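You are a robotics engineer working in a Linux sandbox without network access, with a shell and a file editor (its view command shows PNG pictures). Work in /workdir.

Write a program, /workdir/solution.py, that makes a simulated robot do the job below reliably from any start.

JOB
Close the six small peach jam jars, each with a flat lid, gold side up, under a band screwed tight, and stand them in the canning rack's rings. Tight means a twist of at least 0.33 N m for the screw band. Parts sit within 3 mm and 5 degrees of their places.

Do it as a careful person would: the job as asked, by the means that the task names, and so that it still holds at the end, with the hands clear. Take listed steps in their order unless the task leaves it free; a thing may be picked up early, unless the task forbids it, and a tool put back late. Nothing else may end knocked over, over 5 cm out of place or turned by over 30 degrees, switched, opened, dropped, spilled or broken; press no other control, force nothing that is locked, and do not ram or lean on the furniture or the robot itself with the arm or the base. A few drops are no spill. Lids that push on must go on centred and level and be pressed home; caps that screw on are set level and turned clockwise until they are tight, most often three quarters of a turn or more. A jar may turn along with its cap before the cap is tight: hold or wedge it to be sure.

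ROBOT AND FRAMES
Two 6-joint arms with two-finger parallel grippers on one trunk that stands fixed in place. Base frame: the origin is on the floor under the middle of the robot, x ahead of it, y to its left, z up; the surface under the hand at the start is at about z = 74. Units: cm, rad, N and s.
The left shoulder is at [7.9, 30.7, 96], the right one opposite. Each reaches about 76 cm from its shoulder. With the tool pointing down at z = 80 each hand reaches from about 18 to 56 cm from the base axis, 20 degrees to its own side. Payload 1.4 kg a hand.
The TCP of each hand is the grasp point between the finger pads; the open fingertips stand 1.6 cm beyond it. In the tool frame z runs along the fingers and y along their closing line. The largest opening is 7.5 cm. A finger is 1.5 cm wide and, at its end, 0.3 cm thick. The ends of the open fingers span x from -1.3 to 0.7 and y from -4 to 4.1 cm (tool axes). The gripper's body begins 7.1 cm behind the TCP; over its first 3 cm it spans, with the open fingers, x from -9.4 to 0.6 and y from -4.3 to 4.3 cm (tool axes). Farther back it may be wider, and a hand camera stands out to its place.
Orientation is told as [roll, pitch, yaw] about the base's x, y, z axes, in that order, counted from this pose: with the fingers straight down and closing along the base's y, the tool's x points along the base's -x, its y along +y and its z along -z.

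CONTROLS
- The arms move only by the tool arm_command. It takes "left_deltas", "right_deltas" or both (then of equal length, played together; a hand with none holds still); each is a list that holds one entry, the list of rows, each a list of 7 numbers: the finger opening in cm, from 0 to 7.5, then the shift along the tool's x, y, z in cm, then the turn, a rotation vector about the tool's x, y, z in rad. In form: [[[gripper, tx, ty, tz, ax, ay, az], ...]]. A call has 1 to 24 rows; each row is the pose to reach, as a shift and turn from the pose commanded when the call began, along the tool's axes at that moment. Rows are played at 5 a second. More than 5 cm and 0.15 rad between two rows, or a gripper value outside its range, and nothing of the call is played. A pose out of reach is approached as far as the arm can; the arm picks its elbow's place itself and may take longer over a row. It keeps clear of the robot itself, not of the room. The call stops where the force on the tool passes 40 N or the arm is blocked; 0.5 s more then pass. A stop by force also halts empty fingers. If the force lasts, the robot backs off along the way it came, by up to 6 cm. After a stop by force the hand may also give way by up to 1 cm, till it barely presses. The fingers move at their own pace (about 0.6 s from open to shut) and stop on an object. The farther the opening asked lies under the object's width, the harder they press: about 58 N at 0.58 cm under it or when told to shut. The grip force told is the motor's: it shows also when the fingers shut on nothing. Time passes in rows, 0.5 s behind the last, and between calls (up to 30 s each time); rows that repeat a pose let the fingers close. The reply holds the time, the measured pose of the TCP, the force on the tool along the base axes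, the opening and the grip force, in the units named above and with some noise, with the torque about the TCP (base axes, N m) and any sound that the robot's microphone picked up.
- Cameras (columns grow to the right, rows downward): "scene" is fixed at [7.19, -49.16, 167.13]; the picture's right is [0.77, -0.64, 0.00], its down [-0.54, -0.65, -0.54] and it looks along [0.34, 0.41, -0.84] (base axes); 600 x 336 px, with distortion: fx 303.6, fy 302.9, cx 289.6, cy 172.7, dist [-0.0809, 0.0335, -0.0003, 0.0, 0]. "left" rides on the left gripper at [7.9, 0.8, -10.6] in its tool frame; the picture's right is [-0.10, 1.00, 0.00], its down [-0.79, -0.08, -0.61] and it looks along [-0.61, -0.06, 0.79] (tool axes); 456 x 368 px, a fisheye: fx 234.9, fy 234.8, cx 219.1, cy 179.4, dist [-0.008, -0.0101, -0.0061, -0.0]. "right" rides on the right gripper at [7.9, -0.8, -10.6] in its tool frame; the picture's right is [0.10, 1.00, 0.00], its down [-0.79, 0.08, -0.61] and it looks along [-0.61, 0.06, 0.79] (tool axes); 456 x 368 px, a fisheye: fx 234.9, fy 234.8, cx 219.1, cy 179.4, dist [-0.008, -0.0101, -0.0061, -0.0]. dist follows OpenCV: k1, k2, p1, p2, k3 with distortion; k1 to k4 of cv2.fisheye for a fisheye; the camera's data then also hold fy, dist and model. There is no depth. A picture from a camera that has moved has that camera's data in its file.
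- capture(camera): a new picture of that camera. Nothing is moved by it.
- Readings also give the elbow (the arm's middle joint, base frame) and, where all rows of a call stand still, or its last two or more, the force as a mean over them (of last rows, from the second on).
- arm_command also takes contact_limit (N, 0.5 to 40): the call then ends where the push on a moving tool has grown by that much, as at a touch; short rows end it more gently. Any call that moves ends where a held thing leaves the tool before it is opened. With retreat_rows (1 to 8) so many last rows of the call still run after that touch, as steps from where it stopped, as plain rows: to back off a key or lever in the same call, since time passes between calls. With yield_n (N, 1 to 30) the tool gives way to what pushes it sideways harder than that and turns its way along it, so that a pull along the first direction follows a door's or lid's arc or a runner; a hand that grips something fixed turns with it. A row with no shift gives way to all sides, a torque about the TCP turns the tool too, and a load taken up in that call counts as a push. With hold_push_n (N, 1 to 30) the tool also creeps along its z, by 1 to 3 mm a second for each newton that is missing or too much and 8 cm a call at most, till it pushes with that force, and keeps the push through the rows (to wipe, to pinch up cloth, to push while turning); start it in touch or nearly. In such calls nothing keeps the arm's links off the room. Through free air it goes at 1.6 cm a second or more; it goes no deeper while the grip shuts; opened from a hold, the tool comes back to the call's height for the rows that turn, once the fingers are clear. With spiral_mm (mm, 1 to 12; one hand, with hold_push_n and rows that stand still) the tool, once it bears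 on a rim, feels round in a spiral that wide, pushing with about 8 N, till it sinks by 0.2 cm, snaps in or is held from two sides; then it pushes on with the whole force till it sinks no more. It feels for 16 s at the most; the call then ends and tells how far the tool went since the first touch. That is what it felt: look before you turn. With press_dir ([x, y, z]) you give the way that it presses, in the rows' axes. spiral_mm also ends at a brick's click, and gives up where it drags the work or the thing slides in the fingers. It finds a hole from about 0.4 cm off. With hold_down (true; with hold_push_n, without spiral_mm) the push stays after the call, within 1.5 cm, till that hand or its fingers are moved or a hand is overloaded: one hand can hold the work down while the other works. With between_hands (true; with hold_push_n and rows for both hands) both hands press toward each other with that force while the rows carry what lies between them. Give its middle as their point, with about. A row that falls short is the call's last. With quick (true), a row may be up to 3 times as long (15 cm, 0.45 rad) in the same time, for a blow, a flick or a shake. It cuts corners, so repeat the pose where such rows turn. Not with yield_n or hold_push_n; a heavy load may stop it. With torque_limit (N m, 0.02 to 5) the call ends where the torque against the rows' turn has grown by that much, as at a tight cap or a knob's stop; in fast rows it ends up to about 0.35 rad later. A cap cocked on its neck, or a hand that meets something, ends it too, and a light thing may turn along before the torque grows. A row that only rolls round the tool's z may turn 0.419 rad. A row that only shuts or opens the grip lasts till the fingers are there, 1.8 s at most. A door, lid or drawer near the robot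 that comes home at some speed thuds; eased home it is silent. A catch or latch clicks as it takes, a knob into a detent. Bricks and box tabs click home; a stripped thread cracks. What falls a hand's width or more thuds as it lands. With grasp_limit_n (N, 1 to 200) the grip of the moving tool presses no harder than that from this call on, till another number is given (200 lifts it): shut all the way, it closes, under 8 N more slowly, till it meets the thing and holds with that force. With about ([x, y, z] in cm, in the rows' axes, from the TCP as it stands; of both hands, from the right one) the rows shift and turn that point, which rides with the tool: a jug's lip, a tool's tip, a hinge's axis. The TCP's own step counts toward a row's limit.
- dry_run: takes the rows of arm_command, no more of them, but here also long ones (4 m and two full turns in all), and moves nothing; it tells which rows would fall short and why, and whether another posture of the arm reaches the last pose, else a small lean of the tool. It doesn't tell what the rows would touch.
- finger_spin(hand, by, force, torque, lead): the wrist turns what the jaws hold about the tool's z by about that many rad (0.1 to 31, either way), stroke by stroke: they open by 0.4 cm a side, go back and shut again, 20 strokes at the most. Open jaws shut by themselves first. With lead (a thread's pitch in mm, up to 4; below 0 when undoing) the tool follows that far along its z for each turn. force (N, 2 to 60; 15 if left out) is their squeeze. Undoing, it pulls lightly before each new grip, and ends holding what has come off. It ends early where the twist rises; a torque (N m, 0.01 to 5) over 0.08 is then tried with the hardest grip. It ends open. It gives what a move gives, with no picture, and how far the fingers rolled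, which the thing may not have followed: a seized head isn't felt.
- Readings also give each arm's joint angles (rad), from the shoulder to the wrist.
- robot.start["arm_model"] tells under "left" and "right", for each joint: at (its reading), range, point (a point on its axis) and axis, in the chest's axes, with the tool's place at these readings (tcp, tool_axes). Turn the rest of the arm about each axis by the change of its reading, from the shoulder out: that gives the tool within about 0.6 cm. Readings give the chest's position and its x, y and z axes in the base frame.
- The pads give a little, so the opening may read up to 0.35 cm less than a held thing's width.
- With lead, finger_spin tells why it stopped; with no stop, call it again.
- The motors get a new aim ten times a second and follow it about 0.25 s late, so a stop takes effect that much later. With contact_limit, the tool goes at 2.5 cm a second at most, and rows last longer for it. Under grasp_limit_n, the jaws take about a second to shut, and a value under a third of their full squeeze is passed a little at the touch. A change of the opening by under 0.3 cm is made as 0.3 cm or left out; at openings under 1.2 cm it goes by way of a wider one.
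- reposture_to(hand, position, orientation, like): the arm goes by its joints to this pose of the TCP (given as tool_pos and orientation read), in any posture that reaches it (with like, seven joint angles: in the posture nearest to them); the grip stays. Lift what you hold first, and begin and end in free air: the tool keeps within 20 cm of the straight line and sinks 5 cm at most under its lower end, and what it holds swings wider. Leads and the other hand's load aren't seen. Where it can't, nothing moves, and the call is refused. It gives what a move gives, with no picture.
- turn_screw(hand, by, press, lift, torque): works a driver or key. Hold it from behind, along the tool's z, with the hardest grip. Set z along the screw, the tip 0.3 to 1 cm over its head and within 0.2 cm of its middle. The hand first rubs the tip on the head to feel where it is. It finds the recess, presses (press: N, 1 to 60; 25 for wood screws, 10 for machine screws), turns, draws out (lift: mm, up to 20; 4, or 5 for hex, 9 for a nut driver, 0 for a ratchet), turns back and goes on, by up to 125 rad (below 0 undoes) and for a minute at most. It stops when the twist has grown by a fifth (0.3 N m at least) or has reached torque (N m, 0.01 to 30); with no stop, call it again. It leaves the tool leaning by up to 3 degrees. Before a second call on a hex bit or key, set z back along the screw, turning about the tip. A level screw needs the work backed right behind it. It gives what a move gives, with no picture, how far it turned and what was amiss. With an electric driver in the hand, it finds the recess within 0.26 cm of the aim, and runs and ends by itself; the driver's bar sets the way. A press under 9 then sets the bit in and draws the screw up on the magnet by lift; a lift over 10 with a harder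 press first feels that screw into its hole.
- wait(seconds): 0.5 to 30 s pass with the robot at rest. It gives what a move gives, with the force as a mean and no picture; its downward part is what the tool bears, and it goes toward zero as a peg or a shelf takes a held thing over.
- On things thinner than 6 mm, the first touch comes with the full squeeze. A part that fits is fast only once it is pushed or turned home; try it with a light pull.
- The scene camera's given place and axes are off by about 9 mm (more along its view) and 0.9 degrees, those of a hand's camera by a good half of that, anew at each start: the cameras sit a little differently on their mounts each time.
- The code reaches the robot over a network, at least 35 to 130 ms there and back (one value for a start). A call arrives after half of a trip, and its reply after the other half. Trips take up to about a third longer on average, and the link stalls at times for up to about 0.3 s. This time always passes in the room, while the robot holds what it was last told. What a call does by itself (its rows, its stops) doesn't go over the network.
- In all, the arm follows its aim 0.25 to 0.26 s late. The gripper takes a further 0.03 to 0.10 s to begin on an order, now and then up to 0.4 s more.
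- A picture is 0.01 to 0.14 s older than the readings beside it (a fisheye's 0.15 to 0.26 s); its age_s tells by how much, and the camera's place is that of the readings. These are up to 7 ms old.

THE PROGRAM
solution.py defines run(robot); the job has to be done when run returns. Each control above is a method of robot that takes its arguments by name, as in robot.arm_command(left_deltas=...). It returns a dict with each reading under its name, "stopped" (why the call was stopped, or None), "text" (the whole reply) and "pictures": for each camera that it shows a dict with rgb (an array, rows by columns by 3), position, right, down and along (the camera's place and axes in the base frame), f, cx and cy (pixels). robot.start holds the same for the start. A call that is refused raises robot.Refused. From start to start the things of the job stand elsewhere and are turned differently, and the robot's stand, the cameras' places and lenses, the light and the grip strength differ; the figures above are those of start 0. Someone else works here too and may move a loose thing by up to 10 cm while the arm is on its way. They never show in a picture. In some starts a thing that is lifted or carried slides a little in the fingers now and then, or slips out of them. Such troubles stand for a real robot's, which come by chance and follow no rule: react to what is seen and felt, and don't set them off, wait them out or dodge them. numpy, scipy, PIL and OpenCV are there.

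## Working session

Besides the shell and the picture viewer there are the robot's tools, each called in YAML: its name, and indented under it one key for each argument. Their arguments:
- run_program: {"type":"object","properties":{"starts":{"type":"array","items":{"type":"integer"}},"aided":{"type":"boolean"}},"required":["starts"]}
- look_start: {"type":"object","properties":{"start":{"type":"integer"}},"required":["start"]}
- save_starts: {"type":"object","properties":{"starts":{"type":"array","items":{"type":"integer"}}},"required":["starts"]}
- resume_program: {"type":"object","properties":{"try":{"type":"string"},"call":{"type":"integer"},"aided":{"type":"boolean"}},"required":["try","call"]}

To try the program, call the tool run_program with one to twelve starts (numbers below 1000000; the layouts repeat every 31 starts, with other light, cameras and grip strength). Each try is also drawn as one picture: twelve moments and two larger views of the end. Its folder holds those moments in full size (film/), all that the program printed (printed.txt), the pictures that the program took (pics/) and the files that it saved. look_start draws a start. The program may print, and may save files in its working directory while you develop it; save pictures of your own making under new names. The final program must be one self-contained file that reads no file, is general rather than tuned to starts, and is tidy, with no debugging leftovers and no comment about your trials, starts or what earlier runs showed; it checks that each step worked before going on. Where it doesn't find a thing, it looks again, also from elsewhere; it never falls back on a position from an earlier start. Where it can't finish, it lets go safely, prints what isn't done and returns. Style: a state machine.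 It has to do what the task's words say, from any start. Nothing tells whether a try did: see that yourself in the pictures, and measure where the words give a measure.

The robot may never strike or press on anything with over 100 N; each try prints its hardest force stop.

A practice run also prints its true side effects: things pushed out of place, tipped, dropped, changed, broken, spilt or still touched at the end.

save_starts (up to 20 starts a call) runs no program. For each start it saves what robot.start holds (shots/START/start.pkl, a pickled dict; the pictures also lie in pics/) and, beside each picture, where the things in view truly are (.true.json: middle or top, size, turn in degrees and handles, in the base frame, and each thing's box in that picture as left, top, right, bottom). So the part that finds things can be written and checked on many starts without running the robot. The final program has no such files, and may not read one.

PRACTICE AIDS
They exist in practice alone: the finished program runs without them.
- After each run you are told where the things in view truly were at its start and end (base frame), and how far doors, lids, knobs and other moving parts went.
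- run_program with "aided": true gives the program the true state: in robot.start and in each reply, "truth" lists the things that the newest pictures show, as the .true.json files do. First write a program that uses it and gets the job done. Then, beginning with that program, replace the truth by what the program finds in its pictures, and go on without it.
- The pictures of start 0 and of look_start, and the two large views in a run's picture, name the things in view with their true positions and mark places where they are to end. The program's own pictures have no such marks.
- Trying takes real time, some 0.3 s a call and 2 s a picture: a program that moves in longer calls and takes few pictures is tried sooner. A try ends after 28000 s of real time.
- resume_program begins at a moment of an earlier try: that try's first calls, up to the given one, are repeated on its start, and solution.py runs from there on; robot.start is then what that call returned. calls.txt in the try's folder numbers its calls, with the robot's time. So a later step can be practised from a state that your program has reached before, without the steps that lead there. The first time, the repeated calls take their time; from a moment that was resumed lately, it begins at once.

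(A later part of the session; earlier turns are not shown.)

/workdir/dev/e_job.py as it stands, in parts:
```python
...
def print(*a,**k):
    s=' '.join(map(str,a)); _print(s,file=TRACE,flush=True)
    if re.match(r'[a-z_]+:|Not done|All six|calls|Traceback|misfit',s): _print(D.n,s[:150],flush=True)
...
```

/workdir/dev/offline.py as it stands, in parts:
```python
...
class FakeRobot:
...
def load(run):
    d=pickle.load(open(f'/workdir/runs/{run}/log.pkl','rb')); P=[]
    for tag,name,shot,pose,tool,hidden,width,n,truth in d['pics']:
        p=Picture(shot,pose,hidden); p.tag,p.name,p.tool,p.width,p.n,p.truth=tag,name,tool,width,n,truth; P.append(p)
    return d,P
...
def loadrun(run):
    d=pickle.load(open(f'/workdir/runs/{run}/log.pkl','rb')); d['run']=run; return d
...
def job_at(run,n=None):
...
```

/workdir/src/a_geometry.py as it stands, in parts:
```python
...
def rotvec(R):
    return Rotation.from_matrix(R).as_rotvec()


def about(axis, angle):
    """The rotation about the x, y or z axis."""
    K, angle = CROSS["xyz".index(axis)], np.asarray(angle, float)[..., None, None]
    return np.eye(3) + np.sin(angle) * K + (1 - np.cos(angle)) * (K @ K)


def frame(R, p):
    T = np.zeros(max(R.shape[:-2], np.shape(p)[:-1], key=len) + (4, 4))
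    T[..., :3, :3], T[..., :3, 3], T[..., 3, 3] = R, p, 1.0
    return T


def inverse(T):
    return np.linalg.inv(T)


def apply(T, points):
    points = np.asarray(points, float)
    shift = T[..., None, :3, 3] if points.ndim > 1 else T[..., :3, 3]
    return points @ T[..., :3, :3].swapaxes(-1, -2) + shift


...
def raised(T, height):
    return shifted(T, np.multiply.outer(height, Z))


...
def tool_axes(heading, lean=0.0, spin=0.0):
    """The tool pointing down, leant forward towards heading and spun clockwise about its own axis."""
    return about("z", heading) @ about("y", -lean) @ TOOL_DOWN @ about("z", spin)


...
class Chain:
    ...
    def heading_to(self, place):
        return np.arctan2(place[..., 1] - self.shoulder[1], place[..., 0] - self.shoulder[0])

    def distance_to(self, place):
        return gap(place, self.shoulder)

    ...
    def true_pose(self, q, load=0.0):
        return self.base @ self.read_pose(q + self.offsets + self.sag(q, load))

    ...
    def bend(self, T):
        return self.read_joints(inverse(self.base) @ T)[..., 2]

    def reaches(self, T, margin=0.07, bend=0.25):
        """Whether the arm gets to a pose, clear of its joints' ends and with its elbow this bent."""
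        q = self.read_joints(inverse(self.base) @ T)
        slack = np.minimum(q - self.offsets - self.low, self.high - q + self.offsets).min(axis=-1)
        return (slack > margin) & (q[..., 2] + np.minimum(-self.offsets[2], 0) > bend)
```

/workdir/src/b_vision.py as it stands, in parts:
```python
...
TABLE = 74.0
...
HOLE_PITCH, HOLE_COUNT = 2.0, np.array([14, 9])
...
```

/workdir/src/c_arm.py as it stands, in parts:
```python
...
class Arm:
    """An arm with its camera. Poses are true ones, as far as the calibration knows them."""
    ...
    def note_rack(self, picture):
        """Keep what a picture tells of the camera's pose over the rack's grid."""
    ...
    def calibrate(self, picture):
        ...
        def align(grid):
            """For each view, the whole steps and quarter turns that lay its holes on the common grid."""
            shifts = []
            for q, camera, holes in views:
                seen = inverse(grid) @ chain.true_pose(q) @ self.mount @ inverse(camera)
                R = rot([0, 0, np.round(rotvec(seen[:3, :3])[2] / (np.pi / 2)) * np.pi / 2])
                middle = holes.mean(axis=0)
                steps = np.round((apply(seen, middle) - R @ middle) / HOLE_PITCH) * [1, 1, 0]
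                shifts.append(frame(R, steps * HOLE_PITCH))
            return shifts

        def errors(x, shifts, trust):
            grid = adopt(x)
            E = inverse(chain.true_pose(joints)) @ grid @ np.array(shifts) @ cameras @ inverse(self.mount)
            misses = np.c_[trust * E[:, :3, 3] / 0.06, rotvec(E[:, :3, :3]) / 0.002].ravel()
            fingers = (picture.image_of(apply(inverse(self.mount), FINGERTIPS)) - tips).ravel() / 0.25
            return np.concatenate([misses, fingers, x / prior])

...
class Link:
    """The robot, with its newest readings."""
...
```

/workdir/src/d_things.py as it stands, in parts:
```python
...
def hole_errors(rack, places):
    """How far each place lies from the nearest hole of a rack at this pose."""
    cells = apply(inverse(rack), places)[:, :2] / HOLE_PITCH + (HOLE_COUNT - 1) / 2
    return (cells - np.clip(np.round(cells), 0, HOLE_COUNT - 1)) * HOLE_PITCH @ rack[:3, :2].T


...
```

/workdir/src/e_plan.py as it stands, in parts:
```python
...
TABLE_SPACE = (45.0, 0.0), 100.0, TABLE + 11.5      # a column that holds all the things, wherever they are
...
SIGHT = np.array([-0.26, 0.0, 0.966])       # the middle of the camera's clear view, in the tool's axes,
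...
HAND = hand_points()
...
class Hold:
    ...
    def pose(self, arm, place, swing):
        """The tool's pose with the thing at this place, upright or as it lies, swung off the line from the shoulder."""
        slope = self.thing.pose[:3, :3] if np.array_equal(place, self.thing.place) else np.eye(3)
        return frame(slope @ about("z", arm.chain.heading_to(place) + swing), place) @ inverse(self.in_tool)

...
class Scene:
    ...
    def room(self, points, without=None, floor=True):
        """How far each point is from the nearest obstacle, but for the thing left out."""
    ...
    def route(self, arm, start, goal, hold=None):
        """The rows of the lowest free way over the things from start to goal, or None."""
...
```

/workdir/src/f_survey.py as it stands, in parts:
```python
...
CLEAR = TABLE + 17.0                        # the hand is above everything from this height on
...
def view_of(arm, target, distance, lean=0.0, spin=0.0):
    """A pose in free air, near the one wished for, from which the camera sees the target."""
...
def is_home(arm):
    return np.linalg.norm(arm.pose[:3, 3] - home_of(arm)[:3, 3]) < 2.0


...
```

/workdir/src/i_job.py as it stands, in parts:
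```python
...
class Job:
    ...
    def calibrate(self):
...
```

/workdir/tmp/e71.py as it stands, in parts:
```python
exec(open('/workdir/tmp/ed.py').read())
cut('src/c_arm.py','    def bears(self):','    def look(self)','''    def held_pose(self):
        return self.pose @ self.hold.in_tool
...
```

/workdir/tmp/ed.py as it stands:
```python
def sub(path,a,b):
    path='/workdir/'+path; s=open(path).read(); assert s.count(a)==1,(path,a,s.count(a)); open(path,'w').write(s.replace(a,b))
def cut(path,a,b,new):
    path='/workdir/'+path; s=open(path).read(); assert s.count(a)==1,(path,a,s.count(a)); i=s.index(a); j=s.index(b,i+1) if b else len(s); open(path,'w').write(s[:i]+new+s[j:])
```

```bash
cd /workdir && cat dev/offline.py; sed -n 1,60p runs/055_start77/calls.txt | cut -c1-150
```

```text
import pickle,sys,glob,json,time
for f in sorted(glob.glob('/workdir/src/[a-y]_*.py')): exec(compile(open(f).read(),f,'exec'))
sys.path.insert(0,'/workdir/tmp'); from mont import mont
np.set_printoptions(linewidth=200,suppress=True,precision=2)
class FakeRobot:
    Refused=KeyError
    def __init__(s,start): s.start=start
    def capture(s,camera): return {'pictures':{camera:s.next}}
def old_log(s,n=99):
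    log=pickle.load(open(f'/workdir/runs/004_start{s}/log.pkl','rb')); link=Link(FakeRobot(log[0][1])); arms={h:Arm(link,h) for h in ("left","right")}; out={}; racks={}
    for h,a in arms.items():
        E=[e for e in log if e[0]=='pic' and e[1]==h and e[2]=='rack']
        def look(e): link.reply.update(e[4]); link.robot.next=e[3]; return a.look()
        for e in E[:n]: p=look(e); a.note_rack(p)
        racks[h]=a.calibrate(p); out[h]=[look(e) for e in E]
    return log[0][1]['truth'],arms,out,racks
def draw(p,shape,pose,im,s):
    pts,_=contour(p,shape,pose)
    for u in p.project(apply(pose,pts)): cv2.circle(im,tuple(np.round((u+.5)*s-.5).astype(int).tolist()),1,(255,0,0),-1)

def load(run):
    d=pickle.load(open(f'/workdir/runs/{run}/log.pkl','rb')); P=[]
    for tag,name,shot,pose,tool,hidden,width,n,truth in d['pics']:
        p=Picture(shot,pose,hidden); p.tag,p.name,p.tool,p.width,p.n,p.truth=tag,name,tool,width,n,truth; P.append(p)
    return d,P
def crop(p,point,size=70,s=4,im=None):
    u=p.project(point); im=cv2.resize(p.rgb[...,::-1],None,fx=s,fy=s,interpolation=cv2.INTER_CUBIC) if im is None else im
    return cv2.getRectSubPix(im,(2*size*s,2*size*s),((u+.5)*s).tolist())
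def truth_of(s):
    c=pickle.load(open(f'/workdir/cache/{s}.pkl','rb')); rack=c['rack']; T=c['start']['truth']
    t=[t for t in T if 'rack' in t['name']][0]; yaw=np.radians(t['yaw']); a=rotvec(rack[:3,:3])[2]; yw=a+((yaw-a+np.pi/2)%np.pi-np.pi/2)
    M=rack@inverse(frame(rot([0,0,yw]),[*t['centre'][:2],PLATE]))
    return rack,M,{k:[apply(M,[*t['centre'][:2],t['foot_top_z'][0]]) for t in T if n in t['name']] for k,n in (('jar','jam jar'),('lid','lid'),('band','band'))}
def loadrun(run):
    d=pickle.load(open(f'/workdir/runs/{run}/log.pkl','rb')); d['run']=run; return d
def pic(d,n):
    "picture of call n of a Job run"
    _,name,who,pose,tool,width,truth=[p for p in d['pics'] if p[0]==n][0]
    k=sorted((x for x in glob.glob(f"/workdir/runs/{d['run']}/pics/*_*.json") if 'true' not in x),key=lambda x:int(x.split('/')[-1].split('_')[0])); f=k[[p[0] for p in d['pics']].index(n)-len(d['pics'])]
    shot=json.load(open(f)); shot['rgb']=cv2.imread(f[:-4]+'png')[...,::-1].copy()
    p=Picture(shot,d['hidden'][name]); p.pose=pose; p.tool,p.who,p.name,p.truth,p.n=tool,who,name,truth,n; return p
def show(p,items=(),s=2,box=None):
    im=cv2.resize(p.rgb[...,::-1],None,fx=s,fy=s,interpolation=cv2.INTER_CUBIC)
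    for shape,pose in items: draw(p,shape,pose if np.ndim(pose)==2 else upright(np.array(pose,float)),im,s)
    return im if box is None else im[box[1]*s:box[3]*s,box[0]*s:box[2]*s]
def truepos(d,p,key,near):
    L=[apply(d['M'],[*t['centre'][:2],t['foot_top_z'][0]]) for t in p.truth if key in t['name']]; return min(L,key=lambda c:gap(c,near))
def arms_of(run):
    d=loadrun(run); c=pickle.load(open(f"/workdir/cache/{run.split('start')[1]}.pkl",'rb')); link=Link(FakeRobot(c['start'])); A={h:Arm(link,h) for h in('left','right')}
    for h,a in A.items(): a.chain.offsets,a.chain.base,a.mount,a.hidden=c[h]
    return d,c,link,A
def job_at(run,n=None):
    "the Job as it was at checkpoint n"
    import io
    d=loadrun(run); c=pickle.load(open(f"/workdir/cache/{run.split('start')[1]}.pkl",'rb')); J=Job(FakeRobot(c['start']))
    n=max(k for k in d['chk'] if n is None or k<=n); G=globals()
    class U(pickle.Unpickler):
        def persistent_load(s,p): return KINDS[p[1]] if p[0]=='k' else J.arms[p[1]] if p[0]=='a' else G[p[1]]
    J.state,b=d["chk"][n]; J.n=n
    J.scene,J.jar,J.move,J.involved,J.surveyed,J.setbacks,A=U(io.BytesIO(b)).load(); J.scene.__dict__.setdefault('lost',[]); J.planner=Planner(J.scene,*J.arms); J.calibrated=True
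    if 'board' not in J.scene.__dict__:
        posts,J.scene.posts,J.scene.board=J.scene.posts,[],None
        for p in posts: J.scene.mark(np.r_[p[:2],POST])
    for a,x in zip(J.arms,A): a.hold,a.opening,a.load,a.aim,a.chain.offsets,a.chain.base,a.mount=x; a.hidden=d['hidden'][a.name]
    def goto(k):
        e=[e for e in d['log'] if e[0]<=k]
        if e: J.left.link.reply.update(e[-1][3])
    J.goto=goto; goto(n); J.d=d
    return J
1 2.4 s arm_command
2 5.1 s arm_command
3 8.7 s arm_command
4 9.2 s capture
5 12.2 s arm_command
6 12.8 s capture
7 15.2 s arm_command
8 15.7 s capture
9 18.6 s arm_command
10 19.1 s capture
11 21.5 s arm_command
12 22.0 s capture
13 24.6 s arm_command
14 25.2 s capture
15 27.4 s arm_command
16 27.9 s capture
17 30.5 s arm_command
18 31.1 s capture
19 33.3 s arm_command
20 33.9 s capture
21 37.7 s arm_command
22 43.0 s arm_command
23 43.8 s arm_command
24 44.4 s capture
25 47.0 s arm_command
26 47.5 s capture
27 49.9 s arm_command
28 50.5 s capture
29 53.1 s arm_command
30 53.6 s capture
31 56.0 s arm_command
32 56.6 s capture
33 59.2 s arm_command
34 59.7 s capture
35 61.9 s arm_command
36 62.5 s capture
37 65.1 s arm_command
38 65.6 s capture
39 68.0 s arm_command
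40 68.6 s capture
41 74.3 s arm_command
42 76.7 s arm_command
43 80.2 s arm_command
44 80.8 s capture
45 83.6 s arm_command
46 84.2 s capture
47 86.5 s arm_command
48 87.1 s capture
49 89.9 s arm_command
50 90.4 s capture
51 92.8 s arm_command
52 93.4 s capture
53 96.0 s arm_command
54 96.5 s capture
55 98.7 s arm_command
56 99.2 s capture
57 101.9 s arm_command
58 102.4 s capture
59 104.7 s arm_command
60 105.3 s capture
```

```bash
cd /workdir && cat > tmp/led.py <<'E'
exec(open('dev/offline.py').read())
J=job_at('055_start77',42); sc=J.scene; a=J.left
print(J.state,sc.rack[:3,3],sc.ledge,sc.barriers, a.pose[:3,3], is_home(a), np.degrees(a.chain.offsets), a.chain.base[:3,3])
sc.barriers=[TABLE_SPACE]
V=view_of(a,np.array([26.0,18,TABLE]),36); print(V)
if V is not None:
    print(sc.room(apply(V,HAND)).min(), sc.route(a,a.pose,V) is None, a.chain.bend(V), a.chain.distance_to(V[:3,3]))
target=np.array([26.0,18,TABLE]); heading=a.chain.heading_to(target)
for more in sorted(np.arange(-0.48, 0.9, 0.08), key=abs):
    R = tool_axes(heading, more, 0)
    T = frame(R, target - R @ (SIGHT * 36 + a.mount[:3, 3]))
    T = raised(T, max(0.0, CLEAR - min(T[2, 3], apply(T, a.mount[:3, 3])[2])))
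    print(round(more,2),T[:3,3],a.chain.reaches(T,margin=0.12),a.chain.bend(T),a.chain.distance_to(T[:3,3]))
E
python tmp/led.py; cat src/a_geometry.py | sed -n 95,211p
```

```text
calibrate [50.21 19.91 74.72] 16.5 [] [26.64 45.02 96.84] True [ 0.   -0.04 -0.61 -3.3   0.02 -1.89] [-0.74 -0.27  0.13]
None
0.0 [23.38 18.33 98.95] True 1.584499638690156 20.928026535582184
-0.08 [25.09 17.3  99.07] False 1.4425136437660853 22.927533655587425
0.08 [21.67 19.35 98.68] True 1.7166746307302467 18.94446067533472
-0.16 [26.81 16.26 99.02] False 1.288424195837313 24.93007712322454
0.16 [20.   20.36 98.25] True 1.840247502874128 16.989678208663396
-0.24 [28.52 15.24 98.81] False 1.1180424193977507 26.92276013044607
0.24 [18.35 21.35 97.66] True 1.955681658711848 15.076394474208824
-0.32 [30.21 14.22 98.45] False 0.9231107085834253 28.89276873635776
0.32 [16.75 22.31 96.93] True 2.0628235432751723 13.217145842012734
-0.4 [31.87 13.22 97.93] False 0.6836545206951529 30.827448572237895
0.4 [15.21 23.23 96.04] True 2.1609195207678917 11.424258356994308
-0.48 [33.49 12.25 97.25] False 0.31068087375115655 32.71438212500549
0.48 [13.73 24.12 95.02] True 2.2485688101646057 9.709854659627723
0.56 [12.33 24.96 93.86] True 2.323634602244374 8.085935932822881
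0.64 [11.01 25.75 92.57] True 2.381849514344604 6.564623134898318
0.72 [ 9.79 26.49 91.17] False 2.4833190807908503 5.1587706644293565
0.8 [ 8.66 27.17 91.  ] False 2.489091861942717 3.883557946983974
0.88 [ 7.64 27.78 91.  ] False 2.472181647804654 2.761024168255735
    a = np.arange(count) * 2 * np.pi / count
    return np.c_[radius * np.cos(a), radius * np.sin(a), np.full(count, z)]


# ---------------------------------------------------------------- kinematics

JOINTS = [0, 1, 3, 4, 5, 6]
SAG = np.radians([0.0, 0.035, 0.03, 0.3, 0.0, 0.0])             # give of the links, per N m
STIFFNESS = np.array([80.0, 80.0, 80.0, 10.0, 10.0, 10.0])      # of the motors, N m per rad
PINCH = np.array([-0.3, 0.0, 1.2])                              # between the fingertips, in the tool's frame
WEIGHTS = np.array([11.0, 9.0, 4.0, 7.0])                       # N, at the elbow, the wrist, its centre and the hand
BORNE = np.array([[0] * 4, [1] * 4, [0, 1, 1, 1], [0, 0, 1, 1], [0] * 4, [0] * 4])     # by which joints


class Chain:
    """One arm's kinematics: a turn about the vertical, three pitches in that plane, and the wrist's yaw and roll.

    The joints' angles are those of the motors; offsets, sag and base tell how the arm truly stands."""

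    def __init__(self, model, chest):
        points = apply(chest, np.array(model["point"])[JOINTS])
        axes = np.array(model["axis"])[JOINTS] @ chest[:3, :3].T
        U, _, V = np.linalg.svd(np.array(model["tool_axes"]).T)
        tool = chest @ frame(U @ V, model["tcp"])
        centre = points[5] + axes[5] * ((points[4] - points[5]) @ axes[5])
        self.shoulder, self.centre = points[0], apply(inverse(tool), centre)
        flat = self.in_plane(np.vstack([points[1:4], centre]))
        upper, fore, wrist = np.diff(flat)
        self.root = flat[0]
        self.lengths = np.array([abs(upper), abs(fore), wrist * np.exp(1j * self.wrist_angles(tool)[2])])
        q = self.read_joints(tool)
        signs = np.sign(np.sum(self.links(q)[1] * axes, axis=1))
        spans = np.array(model["range"])[JOINTS] - np.array(model["at"])[JOINTS, None]
        self.low, self.high = q + np.sort(signs[:, None] * spans).T
        self.offsets, self.base = np.zeros(6), np.eye(4)

    def heading_to(self, place):
        return np.arctan2(place[..., 1] - self.shoulder[1], place[..., 0] - self.shoulder[0])

    def distance_to(self, place):
        return gap(place, self.shoulder)

    def in_plane(self, place):
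        """A place in the arm's upright plane, as a complex number."""
        return self.distance_to(place) + 1j * (place[..., 2] - self.shoulder[2])

    def wrist_angles(self, T):
        """For a pose of the tool: the wrist's centre in the arm's plane, its heading, and the pitch, yaw and roll."""
        centre = apply(T, self.centre)
        heading = self.heading_to(centre)
        M = about("z", -heading) @ T[..., :3, :3] @ TOOL_DOWN
        return (self.in_plane(centre), heading, np.arctan2(M[..., 0, 2], M[..., 2, 2]),
                -np.arcsin(np.clip(M[..., 1, 2], -1, 1)), np.arctan2(M[..., 1, 0], M[..., 1, 1]))

    def read_joints(self, T):
        """The angles at which the tool reads this pose; the elbow is straight where it is too far."""
        centre, heading, pitch, yaw, roll = self.wrist_angles(T)
        upper, fore, wrist = self.lengths
        span = centre - wrist * np.exp(-1j * pitch) - self.root
        elbow = np.arccos(np.clip(((abs(span) ** 2 - upper ** 2 - fore ** 2) / (2 * upper * fore)).real, -1, 1))
        shoulder = np.angle((upper + fore * np.exp(-1j * elbow)) / span)
        return np.stack([heading, shoulder, elbow, pitch - shoulder - elbow, yaw, roll], axis=-1)

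    def links(self, q):
        """The tool's pose as it reads at these angles, and each joint's axis and place."""
        pitches = np.cumsum(q[..., 1:4], axis=-1)
        flat = self.root + np.cumsum(self.lengths * np.exp(-1j * pitches), axis=-1)
        flat = np.concatenate([np.broadcast_to([0, self.root], flat[..., :2].shape), flat, flat[..., 2:]], axis=-1)
        plane = about("z", q[..., 0])
        points = self.shoulder + flat.real[..., None] * plane[..., None, :, 0] + flat.imag[..., None] * Z
        yawed = plane @ about("y", pitches[..., 2]) @ about("x", q[..., 4])
        R = yawed @ about("z", q[..., 5]) @ TOOL_DOWN
        axes = np.stack([plane[..., 2], *[plane[..., 1]] * 3, yawed[..., 0], yawed[..., 2]], axis=-2)
        return frame(R, points[..., 5, :] - R @ self.centre), axes, points

    def read_pose(self, q):
        return self.links(q)[0]

    def levers(self, q):
        """The torques on the joints (N m): of the arm's weight, of a newton on the fingertips, and of a twist."""
        T, axes, points = self.links(q)
        masses = np.concatenate([points[..., 2:5, :], apply(T, [[-4.0, 0.0, -10.0], PINCH])], axis=-2)
        arms = (masses[..., None, :, :] - points[..., None, :]) / 100
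        lever = axes[..., 1, None] * arms[..., 0] - axes[..., 0, None] * arms[..., 1]
        return (lever[..., :4] * BORNE) @ WEIGHTS, lever[..., 4], -axes[..., 2]

    def sag(self, q, load):
        own, tip, _ = self.levers(q)
        return SAG * (own + np.asarray(load)[..., None] * tip)

    def aim(self, q, push, twist=0.0):
        """The pose to command for the fingertips to stay at q, pressing down (N) and twisting clockwise (N m)."""
        _, tip, turn = self.levers(q)
        return self.read_pose(q + (np.asarray(push)[..., None] * tip + twist * turn) / STIFFNESS)

    def true_pose(self, q, load=0.0):
        return self.base @ self.read_pose(q + self.offsets + self.sag(q, load))

    def true_joints(self, T, load=0.0):
        q = self.read_joints(inverse(self.base) @ T) - self.offsets
        return q - self.sag(q - self.sag(q, load), load)

    def give(self, T, load):
        """How far the soft joints let the hand sink under a load at this pose."""
        q = self.read_joints(inverse(self.base) @ T)
        return np.linalg.norm((self.aim(q, -load) - self.read_pose(q))[..., :3, 3], axis=-1)

    def bend(self, T):
        return self.read_joints(inverse(self.base) @ T)[..., 2]

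    def reaches(self, T, margin=0.07, bend=0.25):
        """Whether the arm gets to a pose, clear of its joints' ends and with its elbow this bent."""
        q = self.read_joints(inverse(self.base) @ T)
        slack = np.minimum(q - self.offsets - self.low, self.high - q + self.offsets).min(axis=-1)
        return (slack > margin) & (q[..., 2] + np.minimum(-self.offsets[2], 0) > bend)
```

```bash
cd /workdir && cat > tmp/cal77.py <<'E'
exec(open('dev/offline.py').read())
run='055_start77'; d=loadrun(run); c=pickle.load(open('cache/77.pkl','rb'))
k=sorted((x for x in glob.glob(f"runs/{run}/pics/*_*.json") if 'true' not in x),key=lambda x:int(x.split('/')[-1].split('_')[0]))
print(len(k),len(d['pics']))
link=Link(FakeRobot(c['start'])); a=Arm(link,'left')
import time as _t; _t.sleep=lambda s:0
def look(i):
    f=k[i-len(d['pics'])]; shot=json.load(open(f)); shot['rgb']=cv2.imread(f[:-4]+'png')[...,::-1].copy(); link.robot.next=shot; return a.look()
for i,p in enumerate(d['pics']):
    if p[1]!='left' or p[0]>204: continue
    P=look(i); h=a.note_rack(P)
    last = i+1==len(d['pics']) or d['pics'][i+1][1]!='left' or len(a.rack_views)%8==3
    if last and len(a.rack_views)>=8:
        r=a.calibrate(P); print(p[0],len(a.rack_views),round(a.misfit,2),None if r is None else r[:3,3],np.degrees(a.chain.offsets),a.hidden.mean())
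    elif h is None: print(p[0],'no holes')
E
python tmp/cal77.py; sed -n '/^def find_holes/,/^def find_fingertips/p' src/b_vision.py;  sed -n '/^def find_fingertips/,/^def /p' src/b_vision.py; sed -n '/^def dark_spots/,/^def /p' src/b_vision.py
```

```text
890 887
20 9 0.72 [51.42 19.92 74.72] [ 0.   -0.04 -0.61 -3.3   0.02 -1.89] 0.3460323703279939
46 11 0.72 [51.41 19.92 74.72] [ 0.   -0.07 -0.53 -3.37  0.01 -1.97] 0.34617539092295957
60 18 0.68 [51.44 19.94 74.72] [ 0.   -0.1  -0.84 -3.08  0.09 -1.83] 0.3458774313501144
84 19 0.7 [51.43 19.94 74.72] [ 0.   -0.11 -0.79 -3.12  0.08 -1.9 ] 0.3458774313501144
100 27 0.67 [51.43 19.94 74.72] [ 0.   -0.11 -0.85 -3.06  0.09 -1.85] 0.345841676201373
116 35 0.69 [51.43 19.96 74.72] [ 0.   -0.12 -0.86 -3.04  0.1  -1.84] 0.3458357170099161
154 43 5.67 None [ 0.    0.25 -1.25 -3.32  0.11 -1.4 ] 0.3458953089244851
170 51 5.92 None [ 0.    0.41 -0.26 -4.3   0.12  0.87] 0.3458535945842868
186 59 6.03 None [ 0.    0.45 -0.46 -4.27  0.13 -0.49] 0.34592510488176964
202 67 6.0 None [ 0.    0.14 -1.   -3.28  0.18 -1.3 ] 0.34616943173150266
def find_holes(picture):
    """The rack's holes in view: their pixels, their whole-numbered places in the grid, and the grid's turn."""
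    pixels, places = dark_spots(picture)
    places = places[:, :2]
    if len(places) < 20:
        return None
    distances, nearest = cKDTree(places).query(places, 5)
    arms = places[nearest[:, 1:]] - places[:, None]
    phase = np.exp(4j * np.arctan2(arms[..., 1], arms[..., 0])).mean(axis=1)
    squareness = np.abs(phase) - np.abs(distances[:, 1:] / HOLE_PITCH - 1).max(axis=1)
    best = None
    for seed in np.argsort(-squareness)[:6]:
        if squareness[seed] < 0.55:
            break
        turn = np.angle(phase[seed]) / 4
        grid = (places - places[seed]) @ rot([0, 0, turn])[:2, :2] / distances[seed, 1:].mean()
        taken = np.zeros(len(places), bool)
        for radius in (1.5, 2.3, 3.2, 4.5, 6.5, 9, 17, 17):
            whole = np.round(grid)
            taken = (np.abs(grid - whole).max(axis=1) < (0.25 if radius < 3 else 0.14)) & (np.hypot(*whole.T) < radius)
            if taken.sum() < 4:
                break
            H = cv2.findHomography(places[taken], whole[taken])[0] if taken.sum() >= 12 else None
            if H is None:
                flat = np.c_[places, np.ones(len(places))]
                grid = flat @ np.linalg.lstsq(flat[taken], whole[taken], rcond=None)[0]
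            else:
                grid = cv2.perspectiveTransform(places[None], H)[0]
        neighbours = cKDTree(whole[taken]).query_ball_point(whole, 1.5, return_length=True)
        taken &= neighbours >= 3
        if taken.sum() >= 20 and (best is None or taken.sum() > len(best[0])):
            best = pixels[taken], whole[taken].astype(int), turn
    return best


def find_fingertips(grey, guesses):
def find_fingertips(grey, guesses):
    """The pixels of the dark fingertips near the guessed ones."""
    tips = []
    for u, v in np.round(guesses).astype(int):
        window = cv2.resize(grey[v - 32:v + 40, u - 36:u + 36], None, fx=4, fy=4, interpolation=cv2.INTER_CUBIC)
        level = (np.percentile(window[-60:], 8) + np.percentile(window, 70)) / 2
        _, labels, boxes, _ = cv2.connectedComponentsWithStats((window < level).astype(np.uint8))
        rows, columns = np.nonzero(labels == 1 + np.argmax(boxes[1:, 4]))
        end = rows < rows.min() + 16
        tips.append([u - 36.375 + columns[end].mean() / 4, v - 32.375 + rows[end].mean() / 4])
    return np.array(tips)


def dark_spots(picture):
    """Small dark spots on a light ground: their pixels, and their places if they are the rack's holes."""
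    grey = cv2.GaussianBlur(picture.bright, (0, 0), 0.35)
    ground = cv2.morphologyEx(grey, cv2.MORPH_CLOSE, cv2.getStructuringElement(cv2.MORPH_ELLIPSE, (15, 15)))
    depth = (ground - grey) / (ground + 0.03)
    dark, spots = (depth > 0.27) & (ground > 0.35) & picture.clear, []
    count, labels, boxes, _ = cv2.connectedComponentsWithStats(dark.astype(np.uint8))
    for i in range(1, count):
        x, y, w, h, area = boxes[i]
        if 3 <= area <= 170 and area >= 0.5 * w * h and max(w, h) <= min(17, 3 * min(w, h)) and min(x, y) >= 2:
            window = np.s_[y - 2:y + h + 2, x - 2:x + w + 2]
            own = cv2.dilate((labels[window] == i).astype(np.uint8), np.ones((3, 3), np.uint8))
            m = cv2.moments(np.clip(depth[window] - 0.14, 0, 0.3) * own)
            spots.append((x - 2 + m["m10"] / m["m00"], y - 2 + m["m01"] / m["m00"]))
    pixels = np.array(spots).reshape(-1, 2)
    places = picture.on_plane(pixels, PLATE)
    return pixels[np.isfinite(places[:, 0])], places[np.isfinite(places[:, 0])]


def find_holes(picture):
```

```bash
cd /workdir && cat >> tmp/cal77.py <<'E'
a.rack_views=a.rack_views[:35]; r=a.calibrate(P); 
for i,p in enumerate(d['pics']):
    if p[1]!='left' or not 138<p[0]<=204: continue
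    P=look(i); h=a.note_rack(P); q,cam,holes=a.rack_views[-1]; E=P.pose@inverse(cam); print(p[0],i,len(holes),np.degrees(rotvec(E[:3,:3])),round(h[:,2].mean(),2),np.abs(hole_errors(r,h)).max().round(2),np.ptp(holes,axis=0), np.round(q,2))
E
python tmp/cal77.py | tail -34
```

```text
202 67 6.0 None [ 0.    0.14 -1.   -3.28  0.18 -1.3 ] 0.34616943173150266
140 62 106 [ 0.07  0.   -3.58] 74.81 0.13 [16. 26.  0.] [-0.53 -1.39  1.32 -0.17  0.    0.04]
142 63 112 [ 0.01  0.03 -3.37] 74.7 0.12 [16. 26.  0.] [-0.22 -1.16  1.06 -0.07  0.    0.72]
144 64 95 [-0.02 -0.02 -3.41] 74.67 0.03 [16. 26.  0.] [-0.14 -1.26  1.4  -0.36 -0.02  1.36]
146 65 70 [-0.06 -0.06 -3.55] 74.68 0.09 [14. 26.  0.] [-0.2  -2.    2.25 -0.89 -0.02  0.62]
148 66 63 [-0.08  0.02 -3.65] 74.71 0.12 [16. 26.  0.] [-0.28 -2.04  2.4  -1.09  0.04 -0.03]
150 67 90 [-0.01  0.02 -3.63] 74.74 0.12 [16. 26.  0.] [-0.32 -1.74  2.11 -0.91  0.05 -0.79]
152 68 98 [-0.08 -0.07 -3.49] 74.7 0.04 [16. 24.  0.] [-0.31 -1.37  1.48 -0.33  0.03 -1.29]
154 69 90 [-0.   -0.01 -3.5 ] 74.75 0.05 [16. 26.  0.] [-0.28 -0.99  0.98 -0.08  0.   -0.52]
156 70 102 [ 0.09  0.03 -3.5 ] 74.74 0.05 [16. 26.  0.] [-0.24 -0.77  0.67  0.07  0.    0.05]
158 71 111 [-0.03  0.05 -3.48] 74.72 0.07 [16. 26.  0.] [-0.23 -1.2   1.06 -0.02  0.    0.53]
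160 72 111 [ 0.01  0.   -3.38] 74.67 0.07 [16. 26.  0.] [-0.17 -1.3   1.36 -0.29 -0.01  1.03]
162 73 65 [-0.05  0.03 -3.59] 74.74 0.12 [16. 26.  0.] [-0.25 -2.06  2.22 -0.79  0.01  0.49]
164 74 52 [ 0.01 -0.01 -3.51] 74.76 0.05 [16. 26.  0.] [-0.33 -2.14  2.45 -1.05  0.08 -0.05]
166 75 89 [-0.02 -0.   -3.67] 74.75 0.15 [16. 26.  0.] [-0.36 -1.8   2.1  -0.83  0.08 -0.64]
168 76 96 [-0.   -0.08 -3.47] 74.72 0.09 [16. 24.  0.] [-0.34 -1.42  1.47 -0.29  0.04 -1.06]
170 77 99 [ 0.08  0.02 -3.5 ] 74.73 0.03 [16. 26.  0.] [-0.3  -1.01  0.94 -0.02  0.01 -0.45]
172 78 110 [ 0.06  0.06 -3.4 ] 74.73 0.08 [16. 26.  0.] [-0.27 -0.97  0.95 -0.09  0.   -0.  ]
174 79 113 [ 0.01  0.04 -3.4 ] 74.73 0.11 [16. 26.  0.] [-0.25 -1.22  1.02  0.04  0.    0.41]
176 80 110 [-0.06  0.08 -3.4 ] 74.72 0.07 [16. 26.  0.] [-0.21 -1.31  1.29 -0.22 -0.    0.78]
178 81 43 [-0.01 -0.04 -3.49] 74.71 0.05 [14. 22.  0.] [-0.28 -2.15  2.21 -0.7   0.03  0.38]
180 82 31 [-0.11  0.15 -3.6 ] 74.76 0.07 [16. 24.  0.] [-0.35 -2.25  2.47 -0.94  0.08 -0.01]
182 83 80 [ 0.06  0.08 -3.4 ] 74.76 0.06 [16. 26.  0.] [-0.35 -1.87  2.08 -0.74  0.07 -0.47]
184 84 103 [ 0.01 -0.09 -3.46] 74.71 0.09 [16. 26.  0.] [-0.31 -1.42  1.39 -0.2   0.02 -0.79]
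186 85 102 [ 0.07  0.06 -3.43] 74.75 0.06 [16. 26.  0.] [-0.29 -1.04  0.9   0.04  0.01 -0.34]
188 86 110 [ 0.06  0.06 -3.42] 74.72 0.07 [16. 26.  0.] [-0.27 -1.01  0.95 -0.05  0.01  0.01]
190 87 103 [-0.03  0.   -3.57] 74.7 0.06 [16. 26.  0.] [-0.26 -1.42  1.24 -0.07  0.01  0.31]
192 88 110 [-0.06 -0.   -3.39] 74.71 0.13 [16. 26.  0.] [-0.23 -1.36  1.28 -0.16  0.    0.55]
194 89 39 [ 0.12  0.03 -3.37] 74.73 0.11 [12. 22.  0.] [-0.3  -2.22  2.22 -0.63  0.04  0.3 ]
196 90 33 [-0.14 -0.2  -3.59] 74.72 0.08 [14. 22.  0.] [-0.31 -2.25  2.27 -0.67  0.06  0.24]
198 91 62 [ 0.02 -0.01 -3.6 ] 74.78 0.1 [16. 26.  0.] [-0.33 -1.93  2.07 -0.66  0.06 -0.29]
200 92 103 [ 0.03  0.06 -3.43] 74.76 0.14 [16. 26.  0.] [-0.3  -1.43  1.3  -0.12  0.02 -0.51]
202 93 107 [ 0.05 -0.07 -3.42] 74.74 0.1 [16. 26.  0.] [-0.28 -1.23  1.14 -0.09  0.01 -0.21]
204 94 108 [ 0.01  0.02 -3.43] 74.73 0.09 [16. 26.  0.] [-0.26 -1.05  0.92  0.01  0.    0.02]
```

```bash
cd /workdir && cp src/c_arm.py tmp/c_arm_old.py && python - <<'E'
exec(open('tmp/ed.py').read())
cut('src/c_arm.py','''            shifts = []
            for q, camera, holes in views:''','''        def errors(x, shifts, trust):''','''            seen = inverse(grid) @ chain.true_pose(joints) @ self.mount @ inverse(cameras)
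            R = about("z", np.round(rotvec(seen[:, :3, :3])[:, 2] / (np.pi / 2)) * np.pi / 2)
            steps = [apply(T - frame(turn, np.zeros(3)), view[2]).mean(axis=0) for T, turn, view in zip(seen, R, views)]
            phases = 2 * np.pi * np.array(steps) / HOLE_PITCH
            whole = np.round((phases - np.angle(np.exp(1j * phases).mean(axis=0))) / (2 * np.pi))
            return frame(R, whole * [HOLE_PITCH, HOLE_PITCH, 0])

''')
sub('src/c_arm.py','grid @ np.array(shifts) @ cameras','grid @ shifts @ cameras')
E
sed -n 1,95p src/a_geometry.py; python tmp/cal77.py | head -10
```

```text
"""Close six jam jars with lids and screw bands, and stand them in the canning rack.

Each arm first calibrates itself on the rack's grid of holes. The hand cameras then find the things. One jar after
the other is brought near the right arm, gets its lid and its band, is screwed tight in the air between both hands,
and is stood in a ring. Every step is checked; after a setback the hands put down what they hold and look anew.
The state machine is the class Job at the end of this file.
"""
import time
from contextlib import contextmanager, suppress
from dataclasses import dataclass
from itertools import product

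import cv2
import numpy as np
from scipy.ndimage import gaussian_filter, gaussian_filter1d, grey_erosion
from scipy.optimize import least_squares
from scipy.spatial import cKDTree
from scipy.spatial.transform import Rotation

# ---------------------------------------------------------------- geometry (cm, rad; poses come singly or stacked)

Z = np.array([0.0, 0.0, 1.0])
CROSS = np.array([np.cross(np.eye(3), axis) for axis in np.eye(3)])
TOOL_DOWN = np.diag([-1.0, 1.0, -1.0])


def rot(vector):
    return cv2.Rodrigues(np.asarray(vector, float))[0]


def rotvec(R):
    return Rotation.from_matrix(R).as_rotvec()


def about(axis, angle):
    """The rotation about the x, y or z axis."""
    K, angle = CROSS["xyz".index(axis)], np.asarray(angle, float)[..., None, None]
    return np.eye(3) + np.sin(angle) * K + (1 - np.cos(angle)) * (K @ K)


def frame(R, p):
    T = np.zeros(max(R.shape[:-2], np.shape(p)[:-1], key=len) + (4, 4))
    T[..., :3, :3], T[..., :3, 3], T[..., 3, 3] = R, p, 1.0
    return T


def inverse(T):
    return np.linalg.inv(T)


def apply(T, points):
    points = np.asarray(points, float)
    shift = T[..., None, :3, 3] if points.ndim > 1 else T[..., :3, 3]
    return points @ T[..., :3, :3].swapaxes(-1, -2) + shift


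def shifted(T, shift):
    return frame(T[..., :3, :3], T[..., :3, 3] + shift)


def raised(T, height):
    return shifted(T, np.multiply.outer(height, Z))


def upright(place):
    return frame(np.eye(3), place)


def turned(T, R):
    """T turned where it is."""
    return frame(R @ T[:3, :3], T[:3, 3])


def tool_axes(heading, lean=0.0, spin=0.0):
    """The tool pointing down, leant forward towards heading and spun clockwise about its own axis."""
    return about("z", heading) @ about("y", -lean) @ TOOL_DOWN @ about("z", spin)


def between(A, B, share):
    turn = Rotation.from_rotvec(np.multiply.outer(share, rotvec(B[:3, :3] @ A[:3, :3].T)))
    return frame(turn.as_matrix() @ A[:3, :3], A[:3, 3] + np.multiply.outer(share, (B - A)[:3, 3]))


def gap(a, b):
    """The distance of two places seen from above."""
    step = np.subtract(a, b)
    return np.hypot(step[..., 0], step[..., 1])


def ramp(values, low, high):
    return np.clip((values - low) / (high - low), 0, 1)


def circle(radius, z, count=72):
    a = np.arange(count) * 2 * np.pi / count
890 887
20 9 0.72 [51.42 19.92 74.72] [ 0.   -0.04 -0.61 -3.3   0.02 -1.89] 0.3460323703279939
46 11 0.72 [51.41 19.92 74.72] [ 0.   -0.07 -0.53 -3.37  0.01 -1.97] 0.34617539092295957
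60 18 0.68 [51.44 19.94 74.72] [ 0.   -0.1  -0.83 -3.08  0.08 -1.83] 0.3458774313501144
84 19 0.72 [51.4  19.95 74.72] [ 0.   -0.11 -0.5  -3.37  0.08 -1.89] 0.3458774313501144
100 27 0.68 [51.42 19.95 74.72] [ 0.   -0.06 -0.7  -3.18  0.09 -1.87] 0.345841676201373
116 35 0.93 [51.47 19.96 74.72] [ 0.   -0.15 -0.61 -3.24  0.17 -1.72] 0.3458357170099161
154 43 0.75 [51.43 19.97 74.72] [ 0.   -0.11 -1.01 -2.9   0.14 -1.86] 0.3458953089244851
170 51 0.74 [51.43 19.97 74.72] [ 0.   -0.05 -1.13 -2.79  0.15 -1.64] 0.3458535945842868
186 59 4.11 None [ 0.    0.46 -2.82 -1.84  0.21 -1.11] 0.34592510488176964
```

```bash
cd /workdir && cat tmp/tr.sh; tmp/tr.sh 055_start71 1085 1330 | cut -c1-170
```

```text
#!/bin/bash
# tr.sh run from to [grep-v pattern]
awk -v a=${2:-0} -v b=${3:-99999} '{n=$1+0; if($1 ~ /^[0-9]+$/) k=n} k>=a && k<=b' /workdir/runs/$1/trace.txt | grep -Ev "${4:-^$}" | sed -E 's/  +/ /g; s/\[ /[/g; s/ \]/]/g; s/true-est /T/; s/([ \[-])0\./\1./g; s/\/1\.00//; s/ t0$//; s/(\.[0-9]{2})[0-9]+/\1/g' | cut -c1-150
 1085 TOUCH seat_band [.08 -.21 -.64] F[-.9 -.7 10.1] M[-.16 .35 .] w7.16
 1086 press_down 83.76 [28.74 -10.13 83.77] F[. 1.5 16.2] M[-.25 .53 -.06] w7.16
 1092 locate LID_ON_JAR d[-.44 -.31 -.14] s0.51 T[.73 .05 .14]
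 1094 locate LID_ON_JAR d[-.54 -.62 -.07] s0.98 T[.82 .37 .07]
 1094 check_ho BAND d[-. -.01 .1] s0.84/0.89 
 1097 hover_over [28.19 -10.9 84.41] F[. -.1 .5] M[-.02 -.03 .] w7.16
 1101 press_down 83.68 [28.27 -10.67 83.69] F[-.6 -.5 13.2] M[.22 -.11 .01] w7.16
 1106 locate LID_ON_JAR d[-.23 -.1 .02] s0.79 T[1.05 .47 -.02]
 1106 check_ho BAND d[. . .] s0.77/0.89 T[.21 -.4 -.13] t1
 1112 hover_over [28.08 -10.9 84.38] F[.2 .2 -.2] M[. -.03 -.01] w7.16
 1116 press_down 83.71 [28.19 -10.5 83.72] F[.1 .5 12.8] M[.15 -.09 -.04] w7.16
 1121 locate LID_ON_JAR d[-.44 -.44 .1] s0.76 T[1.5 .91 -.1]
 1121 check_ho BAND d[-.05 -.02 -.09] s0.56/0.92 T[.31 -.34 -.15] t2
 1125 hover_over [27.67 -11.26 84.52] F[-.7 . -.1] M[-.01 -.02 .04] w7.16
 1129 press_down 83.58 [27.61 -11.17 83.58] F[-2.1 -1. 11.2] M[.19 -.04 -.01] w7.16
1129 START_THREAD 
 1132 turn_band [27.69 -11.6 73.55] F[.4 . 4.] M[-.12 -.04 -.04] w7.13
start_thread: the band has not taken the jar's thread
1133 RECOVER 
 1137 TOUCH lower [-.5 .21 -1.01] F[2.9 -2. 10.8] M[.47 .11 .03] w7.1
recover: something is in the way of the band, or it has slid in the fingers
1139 RECOVER 
 1140 release [33.11 -20.58 76.48] F[.9 -.7 -1.2] M[.01 .04 -.08] w7.1
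1148 SURVEY 
 {'open jar': 2, 'closed jar': 4, 'lid': 2, 'band': 2} doubtful 1 ledge 14.6
1186 EXAMINE 
 1192 POSE lid from [28.71 -27.61 74.] n3 m0.90 [28.65 -27.48 74.21] tilt 2 true [29.27 -27.77 74.2] 0
1192 SHIFT left open jar [28.64 -15.11 74.] lean .30 .0 > [25.69 -7.54 74.] .0
 1196 locate JAR d[-.08 -.53 -.03] s0.68 T[.49 .27 .03]
 1199 last_loo JAR d[.16 .02 .15] s0.54 T[.33 .25 -.12]
 1199 jam [.14 .06 .] T[.35 .21 .03]
 1206 grasp [28.73 -15.57 73.97] F[-1. .3 1.3] M[-.09 . .01] w6.6
 1208 lift [28.77 -15.65 76.11] F[1.6 -1.8 -4.4] M[-.03 . -.01] w6.6
 1217 release [25.64 -7.59 73.92] F[.4 -1.2 .8] M[.12 .07 .03] w6.6
1219 PUT_LID right lid [28.65 -27.49 74.] lean .45 -1.1 > [25.64 -7.59 83.65] .0
 1223 locate LID d[-. -.03 .18] s0.91 T[.63 -.25 -.18]
 1226 last_loo LID d[.09 -.1 -.13] s1.00 T[.53 -.16 -.04]
 1234 grasp [28.69 -27.65 74.04] F[1.1 -.6 3.] M[-.03 .02 .02] w6.57
 1235 lift [28.48 -27.53 75.97] F[.5 -.4 -.9] M[.03 -.02 -.02] w6.57
 1236 check_ho LID d[-.23 .31 -.1] s0.92 T[.48 -.23 -.07]
 1239 locate JAR d[.09 .48 -.02] s0.80 T[.08 -.32 .02]
 1239 check_ho LID d[-.06 -.05 .1] s0.86 T[.04 -.45 -2.47] t34
 1246 hover_over [25.73 -7.18 84.47] F[-.7 .3 .2] M[.03 .03 -.01] w6.57
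 1247 jam None
 1252 release [25.74 -7.05 83.89] F[.7 -.7 -.5] M[.02 .01 .01] w6.57
 1254 lay_lid F[.1 -.4 -.4] M[.02 -.03 .02] w7.46
 1256 locate LID d[-.09 .07 -.16] s0.97 T[.17 -.39 .11]
1256 PUT_BAND right band [33.11 -20.58 83.4] lean .00 .0 > [25.65 -7.04 83.28] 1.9
 1258 locate BAND d[-.66 -.07 -.] s0.12 T[.9 -.35 -9.65]
 1260 locate BAND d[-.96 -.43 -.01] s0.08 T[1.2 .01 -9.64]
 1262 locate BAND d[-.48 -1.44 -.] s0.08 
put_band: the band is not where it was
1262 RECOVER 
1265 SURVEY 
 {'open jar': 1, 'jar with a lid': 1, 'closed jar': 4, 'lid': 1, 'band': 2} doubtful 1 ledge 14.6
1303 EXAMINE 
 1309 POSE lid from [32.88 -20.94 74.] n3 m0.75 [32.52 -21.07 76.16] tilt 2 
 1309 POSE band from [32.88 -20.94 74.] n3 m0.83 [32.95 -20.82 74.71] tilt 1 true [33.35 -21. 74.8] 0
1309 PUT_BAND right band [32.97 -20.83 74.] lean .00 .25 > [25.5 -7.13 83.3] 1.9
 1311 locate BAND d[-.11 -.03 -.03] s0.81 T[.49 -.14 .03]
 1313 last_loo BAND d[.11 -.14 -.01] s0.87 
 1318 grasp [32.93 -20.92 73.96] F[1.8 -.3 -.3] M[.01 .02 .05] w7.16
 1319 lift [32.94 -21.02 76.31] F[.7 .4 -.5] M[. .01 .03] w7.16
 1320 check_ho BAND d[.11 .01 .11] s0.90/0.90 
 1323 locate LID_ON_JAR d[.13 .03 -.03] s0.84 T[.19 -.33 .03]
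 1323 check_ho BAND d[-.01 . .01] s0.81/0.90 T[.25 -.44 -.11] t1
 1330 hover_over [25.67 -7.13 84.39] F[. .7 -.4] M[-.01 . -.04] w7.16
```

```bash
cd /workdir && tmp/tr.sh 055_start71 985 1087 | cut -c1-170; grep -c "TOUCH seat_band" runs/055_*/trace.txt;  grep -c "press_down" runs/055_*/trace.txt
```

```text
 987 grasp [44.29 54.46 73.9] F[.4 .5 .5] M[.09 .05 .01] w6.6
 989 lift [44.49 54.33 76.08] F[-.2 .4 -3.3] M[.03 -.01 .01] w6.6
 1000 release [28.73 -10.74 74.1] F[-1.3 .2 1.5] M[-.07 .08 .] w6.6
1003 PUT_LID right lid [55.34 -23.65 75.8] lean .30 .0 > [28.73 -10.74 83.65] .0
 1007 locate LID d[.14 .06 -.06] s0.91 T[.22 .07 .06]
 1012 last_loo LID d[.07 -.23 .07] s0.89 T[.15 .3 -.]
 1020 grasp [55.55 -23.79 75.8] F[1.6 .2 .3] M[. .05 .01] w6.5
 1021 lift [55.34 -23.79 78.02] F[-.1 -.4 -.9] M[. .02 .] w6.5
 1022 check_ho LID d[.06 -.05 .05] s0.77 T[.18 .31 -.12]
 1024 locate JAR d[.16 .59 -.04] s0.87 T[.28 -.33 .04]
 1024 check_ho LID d[-.03 -.02 .03] s0.67 T[.19 -.36 .02] t1
 1027 hover_over [28.88 -10.15 84.5] F[. . -.8] M[-.03 -.03 .] w6.5
 1028 jam [.04 -.04 .] T[.24 -.29 .04]
 1032 release [28.92 -10.07 83.9] F[.3 -.3 -.5] M[.01 . .03] w6.5
 1034 lay_lid F[. -.1 -.6] M[.01 -.02 -.03] w7.49
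 1036 locate LID d[-.03 .04 -.2] s0.94 T[.21 -.36 .15]
1036 SHIFT left band [26.66 38.22 74.] lean .00 .0 > [26.69 4.46 74.] -.25
 1039 locate BAND d[.26 -.02 -.09] s0.78 
 1041 last_loo BAND d[.03 .08 -.05] s0.86 
 1046 grasp [26.93 38.31 73.86] F[. -1. .5] M[.02 .02 .] w7.13
 1047 lift [26.8 38.27 76.23] F[-.2 .6 -.3] M[.02 -.02 .02] w7.13
 1048 check_ho BAND d[.05 -.03 .07] s0.89/0.93 
 1057 release [26.74 4.38 73.95] F[-1.4 -.4 .9] M[.01 .04 -.01] w7.13
1059 PUT_BAND right band [26.74 4.38 74.] lean .00 .0 > [28.86 -10.11 83.26] 1.9
 1064 locate BAND d[-.03 .53 .01] s0.88 
 1067 last_loo BAND d[.16 -.14 .04] s0.90 
 1076 grasp [26.8 4.81 74.05] F[-.6 .1 -.4] M[-.02 .02 .02] w7.16
 1077 lift [26.74 4.47 76.04] F[.3 -.2 -1.4] M[.03 . .01] w7.16
 1078 check_ho BAND d[.15 .16 .27] s0.86/0.92 
 1080 locate LID_ON_JAR d[.02 -.11 -.04] s1.00 T[.28 -.26 .04]
 1080 check_ho BAND d[.01 -. .03] s0.76/0.91 T[.13 -.36 -.16] t1
 1082 hover_over [28.94 -10.28 84.23] F[-.7 . -.9] M[-.01 .03 -.03] w7.16
 1085 TOUCH seat_band [.08 -.21 -.64] F[-.9 -.7 10.1] M[-.16 .35 .] w7.16
 1086 press_down 83.76 [28.74 -10.13 83.77] F[. 1.5 16.2] M[-.25 .53 -.06] w7.16
runs/055_start106/trace.txt:0
runs/055_start63/trace.txt:2
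runs/055_start65/trace.txt:0
runs/055_start67/trace.txt:1
runs/055_start70/trace.txt:0
runs/055_start71/trace.txt:2
runs/055_start72/trace.txt:2
runs/055_start74/trace.txt:1
runs/055_start77/trace.txt:0
runs/055_start78/trace.txt:0
runs/055_start79/trace.txt:0
runs/055_start81/trace.txt:1
runs/055_start106/trace.txt:7
runs/055_start63/trace.txt:8
runs/055_start65/trace.txt:6
runs/055_start67/trace.txt:7
runs/055_start70/trace.txt:6
runs/055_start71/trace.txt:10
runs/055_start72/trace.txt:8
runs/055_start74/trace.txt:6
runs/055_start77/trace.txt:0
runs/055_start78/trace.txt:6
runs/055_start79/trace.txt:6
runs/055_start81/trace.txt:7
```

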